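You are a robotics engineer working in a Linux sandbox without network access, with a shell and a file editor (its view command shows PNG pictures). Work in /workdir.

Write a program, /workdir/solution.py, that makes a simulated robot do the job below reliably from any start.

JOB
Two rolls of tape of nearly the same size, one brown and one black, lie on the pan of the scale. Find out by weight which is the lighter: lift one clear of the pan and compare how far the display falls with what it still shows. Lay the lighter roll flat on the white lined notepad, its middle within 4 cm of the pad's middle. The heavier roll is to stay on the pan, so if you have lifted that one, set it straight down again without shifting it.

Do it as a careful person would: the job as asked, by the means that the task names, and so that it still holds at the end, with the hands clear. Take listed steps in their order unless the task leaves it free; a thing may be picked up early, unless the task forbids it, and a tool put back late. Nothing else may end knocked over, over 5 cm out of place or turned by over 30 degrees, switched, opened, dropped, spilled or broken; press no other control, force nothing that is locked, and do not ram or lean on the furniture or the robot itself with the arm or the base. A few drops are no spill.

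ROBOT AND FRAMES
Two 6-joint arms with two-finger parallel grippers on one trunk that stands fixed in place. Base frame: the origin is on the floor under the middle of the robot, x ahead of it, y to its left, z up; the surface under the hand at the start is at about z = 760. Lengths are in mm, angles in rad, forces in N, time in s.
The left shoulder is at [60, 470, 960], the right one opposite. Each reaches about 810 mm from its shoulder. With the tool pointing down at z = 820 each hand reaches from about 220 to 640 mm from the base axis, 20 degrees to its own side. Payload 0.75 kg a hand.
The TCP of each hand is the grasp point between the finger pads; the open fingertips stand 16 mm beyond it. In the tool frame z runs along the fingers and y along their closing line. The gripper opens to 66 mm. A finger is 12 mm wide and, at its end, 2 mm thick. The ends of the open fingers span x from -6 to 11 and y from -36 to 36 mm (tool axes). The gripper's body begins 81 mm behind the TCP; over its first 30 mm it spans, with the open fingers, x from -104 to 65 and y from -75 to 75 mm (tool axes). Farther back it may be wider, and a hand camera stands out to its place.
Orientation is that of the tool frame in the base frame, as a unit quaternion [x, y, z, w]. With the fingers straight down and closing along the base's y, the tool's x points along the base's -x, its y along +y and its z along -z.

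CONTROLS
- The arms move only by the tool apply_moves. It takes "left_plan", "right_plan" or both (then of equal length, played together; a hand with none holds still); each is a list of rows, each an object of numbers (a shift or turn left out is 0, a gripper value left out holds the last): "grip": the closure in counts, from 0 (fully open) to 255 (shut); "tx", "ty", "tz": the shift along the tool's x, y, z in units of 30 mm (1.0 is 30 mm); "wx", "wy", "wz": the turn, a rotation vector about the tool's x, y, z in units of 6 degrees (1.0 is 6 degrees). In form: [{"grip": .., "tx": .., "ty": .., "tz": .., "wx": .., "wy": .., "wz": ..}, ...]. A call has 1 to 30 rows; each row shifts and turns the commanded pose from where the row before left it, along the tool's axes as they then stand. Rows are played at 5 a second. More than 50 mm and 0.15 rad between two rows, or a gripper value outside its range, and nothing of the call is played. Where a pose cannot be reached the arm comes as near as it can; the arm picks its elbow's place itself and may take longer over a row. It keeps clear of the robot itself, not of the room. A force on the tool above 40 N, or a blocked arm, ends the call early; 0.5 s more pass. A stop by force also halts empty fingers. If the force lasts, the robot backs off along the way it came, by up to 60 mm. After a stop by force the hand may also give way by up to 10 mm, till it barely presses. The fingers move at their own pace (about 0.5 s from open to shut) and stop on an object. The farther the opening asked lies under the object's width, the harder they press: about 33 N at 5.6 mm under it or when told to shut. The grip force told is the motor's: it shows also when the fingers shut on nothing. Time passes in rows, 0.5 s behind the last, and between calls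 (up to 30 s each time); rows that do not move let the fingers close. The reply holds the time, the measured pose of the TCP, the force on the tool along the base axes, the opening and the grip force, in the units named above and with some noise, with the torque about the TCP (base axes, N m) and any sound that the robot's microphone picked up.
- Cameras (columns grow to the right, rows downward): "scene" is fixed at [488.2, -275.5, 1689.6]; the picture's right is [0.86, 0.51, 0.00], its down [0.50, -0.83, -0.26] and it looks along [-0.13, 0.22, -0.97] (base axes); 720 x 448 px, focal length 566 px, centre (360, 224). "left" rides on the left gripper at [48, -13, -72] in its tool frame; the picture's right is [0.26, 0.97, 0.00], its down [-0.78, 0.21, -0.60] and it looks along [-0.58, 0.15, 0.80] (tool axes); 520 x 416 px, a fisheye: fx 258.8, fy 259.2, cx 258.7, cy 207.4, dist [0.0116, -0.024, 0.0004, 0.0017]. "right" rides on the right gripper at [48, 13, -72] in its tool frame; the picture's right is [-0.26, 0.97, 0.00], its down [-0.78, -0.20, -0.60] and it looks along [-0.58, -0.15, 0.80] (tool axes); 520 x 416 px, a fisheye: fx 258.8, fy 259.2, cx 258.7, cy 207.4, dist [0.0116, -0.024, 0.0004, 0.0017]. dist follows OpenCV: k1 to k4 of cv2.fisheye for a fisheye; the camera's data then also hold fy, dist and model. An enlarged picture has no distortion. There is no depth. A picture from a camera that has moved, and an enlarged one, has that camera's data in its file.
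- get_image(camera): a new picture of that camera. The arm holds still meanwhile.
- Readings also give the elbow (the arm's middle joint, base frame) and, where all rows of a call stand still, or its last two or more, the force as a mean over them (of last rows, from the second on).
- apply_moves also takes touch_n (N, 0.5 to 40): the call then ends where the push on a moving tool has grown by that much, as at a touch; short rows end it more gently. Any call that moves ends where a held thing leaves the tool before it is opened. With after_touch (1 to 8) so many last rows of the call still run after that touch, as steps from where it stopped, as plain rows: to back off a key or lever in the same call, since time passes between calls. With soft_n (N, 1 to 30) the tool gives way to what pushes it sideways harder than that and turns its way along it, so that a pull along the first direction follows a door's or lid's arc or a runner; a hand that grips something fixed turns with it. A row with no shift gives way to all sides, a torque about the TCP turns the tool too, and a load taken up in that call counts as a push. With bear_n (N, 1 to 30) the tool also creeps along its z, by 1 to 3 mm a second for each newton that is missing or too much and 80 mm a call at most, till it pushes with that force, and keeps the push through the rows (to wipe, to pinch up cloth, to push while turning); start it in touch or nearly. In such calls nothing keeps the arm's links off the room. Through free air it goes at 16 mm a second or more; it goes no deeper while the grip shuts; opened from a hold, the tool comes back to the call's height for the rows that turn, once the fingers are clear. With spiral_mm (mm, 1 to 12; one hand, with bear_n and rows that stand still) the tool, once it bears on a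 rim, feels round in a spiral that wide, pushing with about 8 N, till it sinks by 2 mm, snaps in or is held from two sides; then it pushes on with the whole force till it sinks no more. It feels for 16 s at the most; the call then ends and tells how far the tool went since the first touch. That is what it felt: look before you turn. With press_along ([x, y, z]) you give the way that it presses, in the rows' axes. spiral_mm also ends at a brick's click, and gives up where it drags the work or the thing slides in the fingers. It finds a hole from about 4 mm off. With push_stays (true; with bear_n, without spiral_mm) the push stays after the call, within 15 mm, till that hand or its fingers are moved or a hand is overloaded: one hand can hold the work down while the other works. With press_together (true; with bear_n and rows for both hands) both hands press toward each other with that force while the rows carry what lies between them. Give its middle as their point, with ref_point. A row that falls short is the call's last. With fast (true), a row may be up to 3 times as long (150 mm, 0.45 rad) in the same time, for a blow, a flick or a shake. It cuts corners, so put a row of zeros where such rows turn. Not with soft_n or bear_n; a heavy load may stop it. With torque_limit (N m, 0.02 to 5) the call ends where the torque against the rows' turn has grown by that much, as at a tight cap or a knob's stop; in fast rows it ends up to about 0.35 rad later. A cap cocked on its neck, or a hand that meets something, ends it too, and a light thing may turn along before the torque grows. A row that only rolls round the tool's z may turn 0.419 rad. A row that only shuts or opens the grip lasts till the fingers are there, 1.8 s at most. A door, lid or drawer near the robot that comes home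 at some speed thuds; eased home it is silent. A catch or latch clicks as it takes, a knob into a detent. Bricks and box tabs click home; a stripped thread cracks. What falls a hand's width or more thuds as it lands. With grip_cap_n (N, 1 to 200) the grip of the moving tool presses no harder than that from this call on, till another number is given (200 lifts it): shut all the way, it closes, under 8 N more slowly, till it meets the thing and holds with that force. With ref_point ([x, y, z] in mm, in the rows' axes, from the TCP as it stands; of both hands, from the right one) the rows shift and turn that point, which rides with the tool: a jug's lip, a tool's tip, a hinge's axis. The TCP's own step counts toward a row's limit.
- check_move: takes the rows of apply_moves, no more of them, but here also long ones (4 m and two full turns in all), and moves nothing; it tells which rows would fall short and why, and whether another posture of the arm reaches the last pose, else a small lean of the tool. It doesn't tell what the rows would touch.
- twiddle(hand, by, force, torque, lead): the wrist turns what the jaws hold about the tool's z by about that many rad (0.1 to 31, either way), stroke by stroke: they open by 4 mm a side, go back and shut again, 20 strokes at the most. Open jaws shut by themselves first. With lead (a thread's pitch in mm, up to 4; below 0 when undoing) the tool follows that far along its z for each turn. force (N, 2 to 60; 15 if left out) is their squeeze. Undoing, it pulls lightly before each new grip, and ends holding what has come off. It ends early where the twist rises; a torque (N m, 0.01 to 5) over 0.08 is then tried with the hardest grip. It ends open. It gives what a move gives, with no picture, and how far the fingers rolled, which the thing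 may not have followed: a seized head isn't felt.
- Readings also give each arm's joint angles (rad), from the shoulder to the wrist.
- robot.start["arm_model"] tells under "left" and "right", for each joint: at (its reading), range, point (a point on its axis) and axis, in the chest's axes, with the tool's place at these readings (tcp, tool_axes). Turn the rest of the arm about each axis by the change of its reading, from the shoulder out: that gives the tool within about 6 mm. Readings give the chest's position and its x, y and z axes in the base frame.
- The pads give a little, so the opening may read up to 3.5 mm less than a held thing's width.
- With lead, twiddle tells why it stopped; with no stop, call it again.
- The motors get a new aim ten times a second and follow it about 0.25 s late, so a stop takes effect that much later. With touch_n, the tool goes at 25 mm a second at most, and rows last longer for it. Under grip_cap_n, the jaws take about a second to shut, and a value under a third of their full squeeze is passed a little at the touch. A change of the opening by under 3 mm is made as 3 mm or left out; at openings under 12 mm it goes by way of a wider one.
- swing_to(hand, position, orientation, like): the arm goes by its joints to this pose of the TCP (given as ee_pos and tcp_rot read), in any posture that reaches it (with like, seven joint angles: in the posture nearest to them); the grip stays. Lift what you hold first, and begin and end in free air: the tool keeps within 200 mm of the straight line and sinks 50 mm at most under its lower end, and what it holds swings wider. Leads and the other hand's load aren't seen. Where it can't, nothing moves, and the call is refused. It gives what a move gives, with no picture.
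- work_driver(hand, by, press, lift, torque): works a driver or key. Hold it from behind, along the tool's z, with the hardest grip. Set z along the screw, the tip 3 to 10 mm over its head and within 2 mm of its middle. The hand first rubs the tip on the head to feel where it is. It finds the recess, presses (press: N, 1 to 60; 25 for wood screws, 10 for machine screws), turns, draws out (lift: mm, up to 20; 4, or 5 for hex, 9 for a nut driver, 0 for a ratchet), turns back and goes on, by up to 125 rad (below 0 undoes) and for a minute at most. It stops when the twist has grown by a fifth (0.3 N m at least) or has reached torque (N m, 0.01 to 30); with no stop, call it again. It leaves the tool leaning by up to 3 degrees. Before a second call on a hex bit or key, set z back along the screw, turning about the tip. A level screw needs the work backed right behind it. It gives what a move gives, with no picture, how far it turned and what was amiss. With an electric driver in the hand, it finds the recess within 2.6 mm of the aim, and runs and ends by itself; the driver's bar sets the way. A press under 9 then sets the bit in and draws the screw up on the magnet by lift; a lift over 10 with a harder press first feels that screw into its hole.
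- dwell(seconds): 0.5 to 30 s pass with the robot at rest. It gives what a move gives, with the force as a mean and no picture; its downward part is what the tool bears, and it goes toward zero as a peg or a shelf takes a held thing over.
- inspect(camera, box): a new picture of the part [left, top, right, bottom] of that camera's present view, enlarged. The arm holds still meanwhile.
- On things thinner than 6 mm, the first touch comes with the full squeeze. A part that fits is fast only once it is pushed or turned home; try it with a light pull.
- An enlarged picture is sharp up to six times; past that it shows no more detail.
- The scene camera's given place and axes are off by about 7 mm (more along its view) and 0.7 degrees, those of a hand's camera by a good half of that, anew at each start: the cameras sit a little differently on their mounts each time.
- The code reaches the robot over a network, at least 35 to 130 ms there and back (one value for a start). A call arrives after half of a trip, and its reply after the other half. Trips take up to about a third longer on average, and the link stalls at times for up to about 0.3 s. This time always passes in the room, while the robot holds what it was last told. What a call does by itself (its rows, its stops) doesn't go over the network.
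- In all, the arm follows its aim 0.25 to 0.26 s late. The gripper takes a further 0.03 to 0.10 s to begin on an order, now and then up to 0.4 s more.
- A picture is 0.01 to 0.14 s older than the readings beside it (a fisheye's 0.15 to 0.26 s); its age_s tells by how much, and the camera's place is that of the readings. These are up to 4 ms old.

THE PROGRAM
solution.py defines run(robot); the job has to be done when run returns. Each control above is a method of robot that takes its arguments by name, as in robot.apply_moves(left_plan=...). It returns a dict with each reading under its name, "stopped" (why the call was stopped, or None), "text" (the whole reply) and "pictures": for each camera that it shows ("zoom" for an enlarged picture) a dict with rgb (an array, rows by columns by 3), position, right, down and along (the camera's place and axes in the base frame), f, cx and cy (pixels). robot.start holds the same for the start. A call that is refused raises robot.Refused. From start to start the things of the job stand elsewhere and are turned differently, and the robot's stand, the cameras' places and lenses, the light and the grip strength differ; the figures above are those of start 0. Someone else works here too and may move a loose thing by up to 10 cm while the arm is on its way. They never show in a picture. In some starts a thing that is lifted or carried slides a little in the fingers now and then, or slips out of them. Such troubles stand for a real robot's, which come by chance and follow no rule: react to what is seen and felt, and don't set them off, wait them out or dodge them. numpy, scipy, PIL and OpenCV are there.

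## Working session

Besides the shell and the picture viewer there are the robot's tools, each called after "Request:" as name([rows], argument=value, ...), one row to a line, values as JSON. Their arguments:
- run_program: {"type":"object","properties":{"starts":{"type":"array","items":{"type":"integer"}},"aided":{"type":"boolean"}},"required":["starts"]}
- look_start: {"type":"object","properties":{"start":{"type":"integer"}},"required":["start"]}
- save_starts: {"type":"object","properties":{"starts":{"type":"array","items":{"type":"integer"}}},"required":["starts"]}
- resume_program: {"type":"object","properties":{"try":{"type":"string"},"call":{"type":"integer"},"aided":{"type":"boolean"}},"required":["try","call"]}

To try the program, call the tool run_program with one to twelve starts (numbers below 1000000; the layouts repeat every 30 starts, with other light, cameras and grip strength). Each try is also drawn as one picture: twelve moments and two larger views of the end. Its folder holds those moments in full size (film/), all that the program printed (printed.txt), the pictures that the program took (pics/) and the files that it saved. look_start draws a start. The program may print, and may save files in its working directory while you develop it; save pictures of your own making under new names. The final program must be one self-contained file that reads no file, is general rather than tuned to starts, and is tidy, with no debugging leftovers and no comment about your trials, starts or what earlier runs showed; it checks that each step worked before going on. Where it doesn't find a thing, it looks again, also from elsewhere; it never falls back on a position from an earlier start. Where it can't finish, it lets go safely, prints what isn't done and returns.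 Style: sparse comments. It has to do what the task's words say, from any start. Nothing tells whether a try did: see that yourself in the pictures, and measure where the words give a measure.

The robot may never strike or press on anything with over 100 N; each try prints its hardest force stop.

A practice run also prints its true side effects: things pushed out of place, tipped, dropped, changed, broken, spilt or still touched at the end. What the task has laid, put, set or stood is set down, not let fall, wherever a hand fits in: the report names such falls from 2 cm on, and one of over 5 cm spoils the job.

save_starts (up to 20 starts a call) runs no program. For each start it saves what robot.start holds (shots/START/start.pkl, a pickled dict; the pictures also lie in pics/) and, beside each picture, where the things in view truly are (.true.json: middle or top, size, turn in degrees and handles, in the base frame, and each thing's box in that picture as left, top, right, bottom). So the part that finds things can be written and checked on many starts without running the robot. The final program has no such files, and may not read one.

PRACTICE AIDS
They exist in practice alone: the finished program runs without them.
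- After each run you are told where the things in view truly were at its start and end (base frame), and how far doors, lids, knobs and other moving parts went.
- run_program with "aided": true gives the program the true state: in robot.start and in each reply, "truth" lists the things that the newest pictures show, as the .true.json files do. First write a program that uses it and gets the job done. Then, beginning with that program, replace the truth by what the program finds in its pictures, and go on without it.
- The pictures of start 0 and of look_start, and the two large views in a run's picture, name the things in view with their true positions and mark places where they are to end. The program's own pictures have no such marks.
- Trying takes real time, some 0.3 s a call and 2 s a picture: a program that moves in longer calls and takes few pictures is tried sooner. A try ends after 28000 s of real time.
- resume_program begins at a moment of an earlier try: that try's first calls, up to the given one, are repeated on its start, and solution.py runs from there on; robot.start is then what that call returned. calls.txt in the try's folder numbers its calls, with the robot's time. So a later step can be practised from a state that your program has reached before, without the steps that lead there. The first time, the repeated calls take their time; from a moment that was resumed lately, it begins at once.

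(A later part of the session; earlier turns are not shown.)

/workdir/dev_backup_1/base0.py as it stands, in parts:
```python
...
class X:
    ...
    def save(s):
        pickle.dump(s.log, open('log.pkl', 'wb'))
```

View /workdir/runs/036_start3024/film.png

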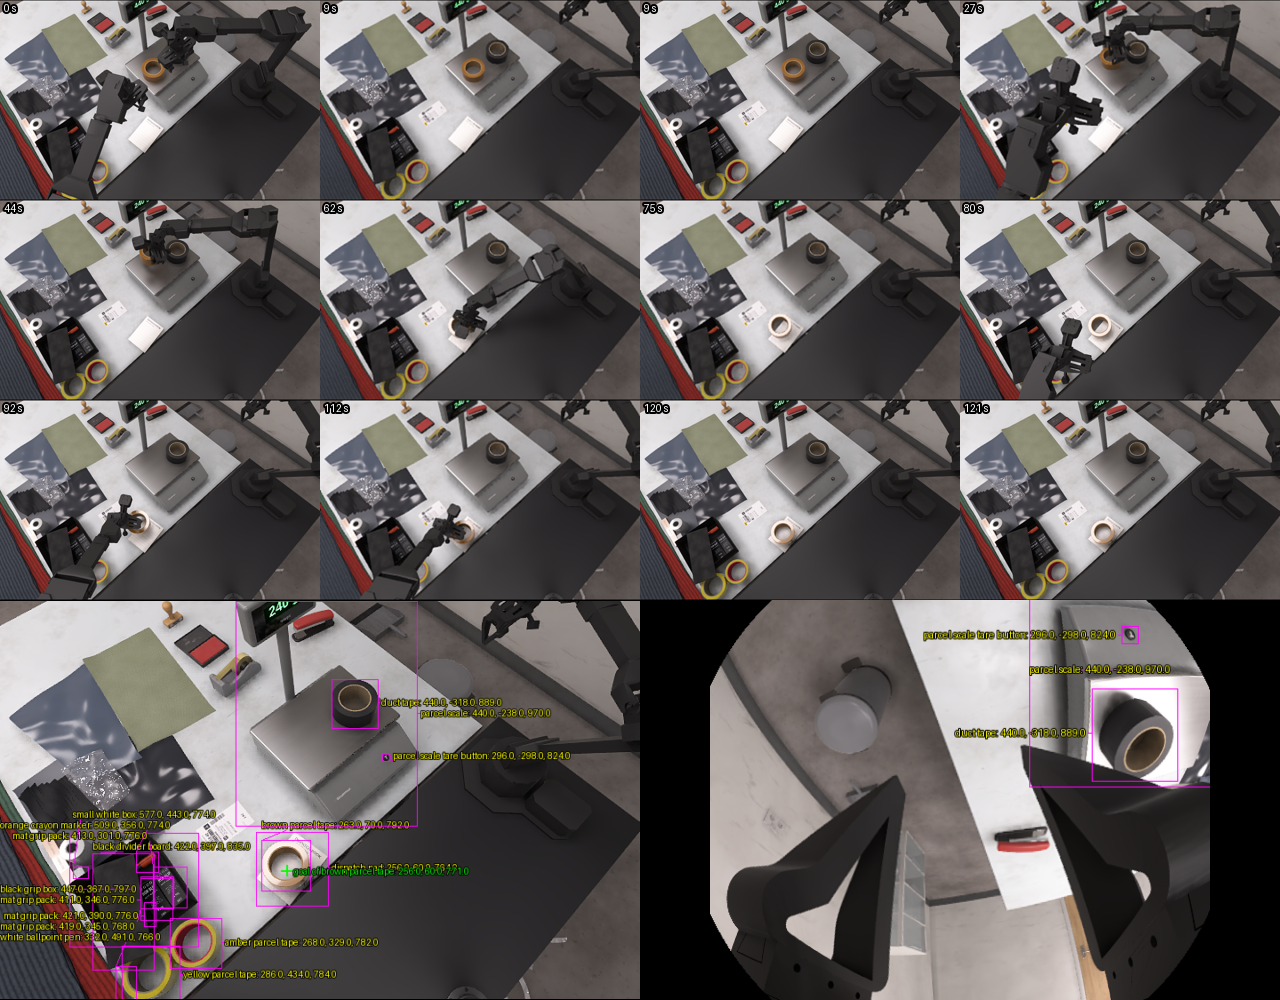

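View /workdir/runs/036_start3026/film.png

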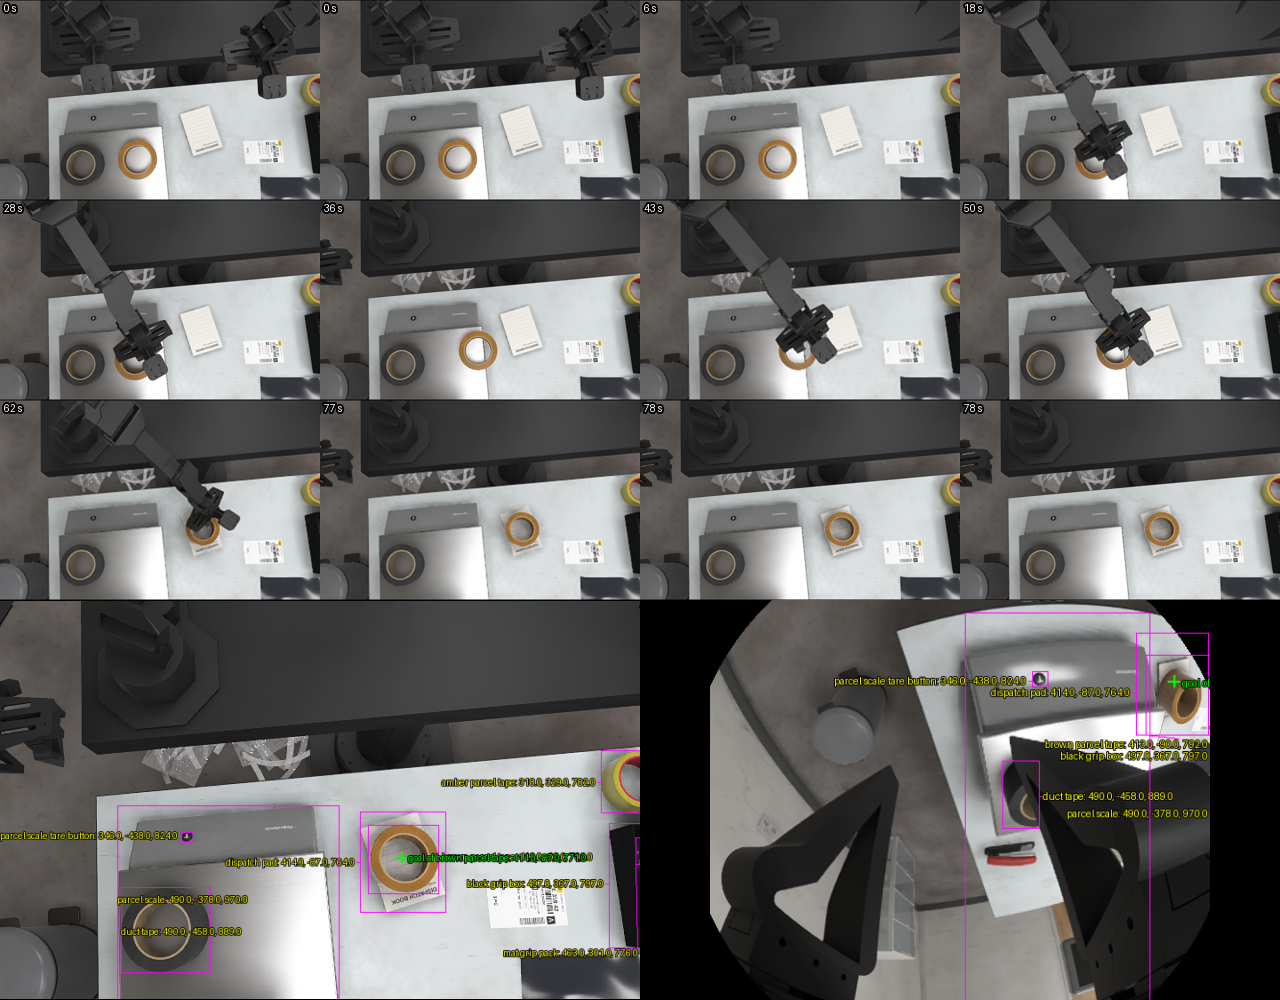

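```bash
cd /workdir && python3 - <<'E'
import glob,os,re
for d in sorted(glob.glob('runs/03[567]_*')):
    L=[l.split() for l in open(d+'/calls.txt') if l.strip()]
    t=[0]+[float(l[1]) for l in L]
    s=''
    for i,l in enumerate(L):
        k=l[3]
        s+= {'get_image':'P','inspect':'z','dwell':''}.get(k, None) if k in('get_image','inspect','dwell') else ' %.1f '%(t[i+1]-t[i])
    s=re.sub(' +',' ',s)
    if d[-4:] in ('3010','3011','3012','3020','3024','3027','3003','3006','3007'):
        print(d[-4:],s,'\n')
E
```

```text
3010 PP 2.2 2.7 PP 5.2 Pzz 3.4 P 1.7 P 3.4 1.2 1.5 zz 1.3 zz 4.7 PP 4.0 2.6 0.7 0.8 0.7 0.8 0.8 0.7 0.8 0.7 0.8 3.7 1.4 2.0 4.7 PP 3.9 PPP 3.6  

3011 PPP 4.6 Pzz 5.7 P 1.6 P 2.1 P 1.7 P 3.4 1.4 1.7 zz 1.4 zz 4.2 P 2.4 P 5.0 3.5 0.8 0.9 1.0 0.8 0.9 0.8 0.9 0.9 0.8 0.9 0.8 4.0 1.4 2.1 5.3 PPP 

3012 PPP 5.1 Pzz 2.4 P 1.8 P 3.1 1.7 1.9 zz 1.3 zz 4.8 PP 4.3 2.8 0.8 0.8 0.9 0.8 0.8 0.8 0.8 1.0 0.8 0.9 3.4 1.4 2.1 4.2 PPP 

3020 PP 2.2 2.2 PP 5.2 Pzz 3.2 P 1.6 P 1.4 P 2.0 P 1.6 P 3.3 1.2 2.3 zz 1.3 zz 4.7 P 2.3 P 5.5 3.6 0.9 0.8 0.8 0.8 0.8 0.8 0.9 3.6 1.4 1.9 5.0 PP 3.4 PPP 3.4  

3024 PP 4.4 3.8 PP 4.9 Pzz 3.6 P 1.6 P 1.0 P 3.0 P 1.5 P 3.3 1.2 1.6 zz 1.3 zz 4.3 P 2.5 P 4.6 3.6 0.8 0.8 0.8 0.8 0.8 0.8 0.7 0.8 0.8 0.7 3.8 1.4 2.0 5.4 PP 3.7 PP 2.8 1.6 P 1.6 P 3.3 1.2 1.6 P 2.9 P 1.5 2.2 0.7 0.8 0.8 0.7 0.8 0.8 0.7 0.8 0.8 0.8 0.7 0.8 0.8 3.4 1.3 2.0 4.2 PPP 

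3027 PP 4.1 4.2 P 2.4 P 2.5 3.9 PP 3.0 Pzz 5.0 P 1.8 P 3.8 1.2 1.6 zz 1.4 zz 3.7 P 1.6 P 3.9 2.8 1.0 0.8 0.8 0.9 0.8 0.8 0.9 0.8 0.9 0.8 3.4 1.5 2.0 5.7 PPPP 2.9 P 2.9  

3003 P 3.9 4.1 PPP 4.6 Pzz 4.5 P 1.9 P 2.0 P 1.7 P 3.4 1.5 1.6 zz 1.3 zz 4.0 P 2.7 P 4.3 4.2 0.8 0.9 0.8 0.8 0.9 0.8 0.9 0.8 0.8 0.9 0.8 0.9 3.4 1.6 2.0 5.3 PPP 

3006 PPP 4.1 Pzz 3.0 P 1.8 P 2.0 P 1.7 P 3.2 1.2 1.6 zz 1.3 zz 4.5 PP 5.0 2.6 0.7 0.8 0.8 0.8 0.8 0.8 0.8 0.8 4.4 1.4 1.9 4.8 PPP 

3007 PPP 4.2 Pzz 5.6 P 1.5 P 1.3 P 2.3 P 1.6 P 3.4 1.2 2.1 zz 1.3 zz 4.3 P 2.4 P 5.1 3.6 0.8 0.8 0.8 0.8 4.2 1.4 2.0 5.2 PPP 
```

```bash
cd /workdir && python3 - <<'E'
from PIL import Image, ImageDraw
import glob
rows=[]
for d in ['035_start3011','036_start3020','036_start3024','037_start3003','037_start3006','037_start3007']:
    ps=sorted(p for p in glob.glob(f'runs/{d}/pics/*right*.png') if 'zoom' not in p)
    rows.append((d,ps[:7]))
W,H=208,166
im=Image.new('RGB',(W*7,H*len(rows)))
for j,(d,ps) in enumerate(rows):
    for i,p in enumerate(ps):
        t=Image.open(p).convert('RGB').resize((W,H))
        ImageDraw.Draw(t).text((3,3),d[-4:]+' '+p.split('/')[-1][:3],fill=(255,255,0))
        im.paste(t,(i*W,j*H))
im.save('dev/extra_views.png')
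E
```

```text
(no output)
```

View /workdir/dev/extra_views.png

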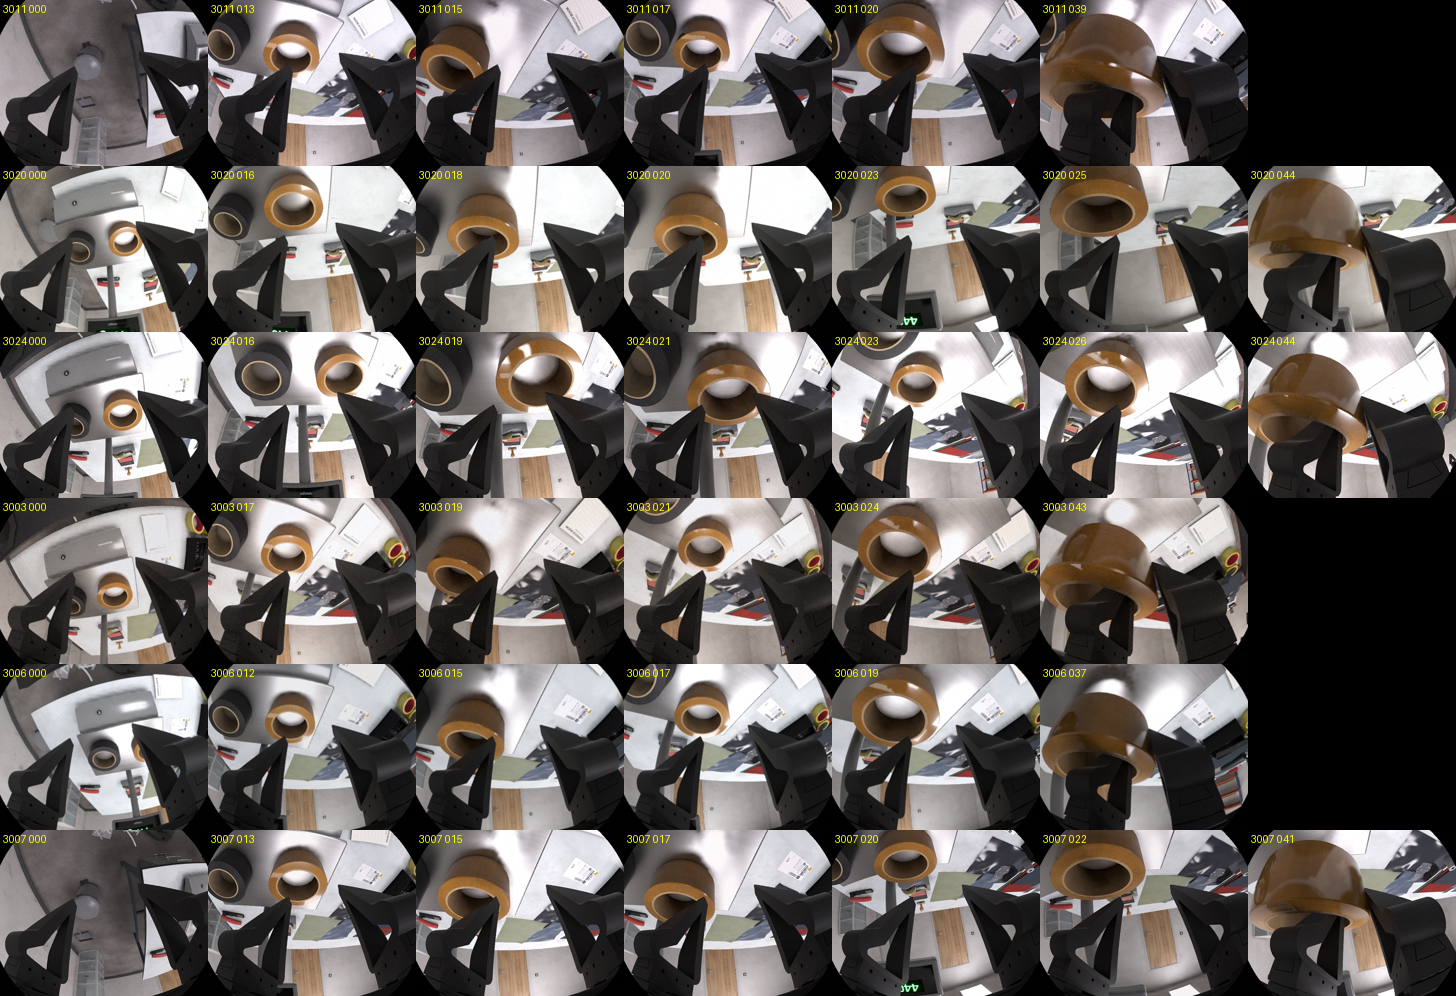

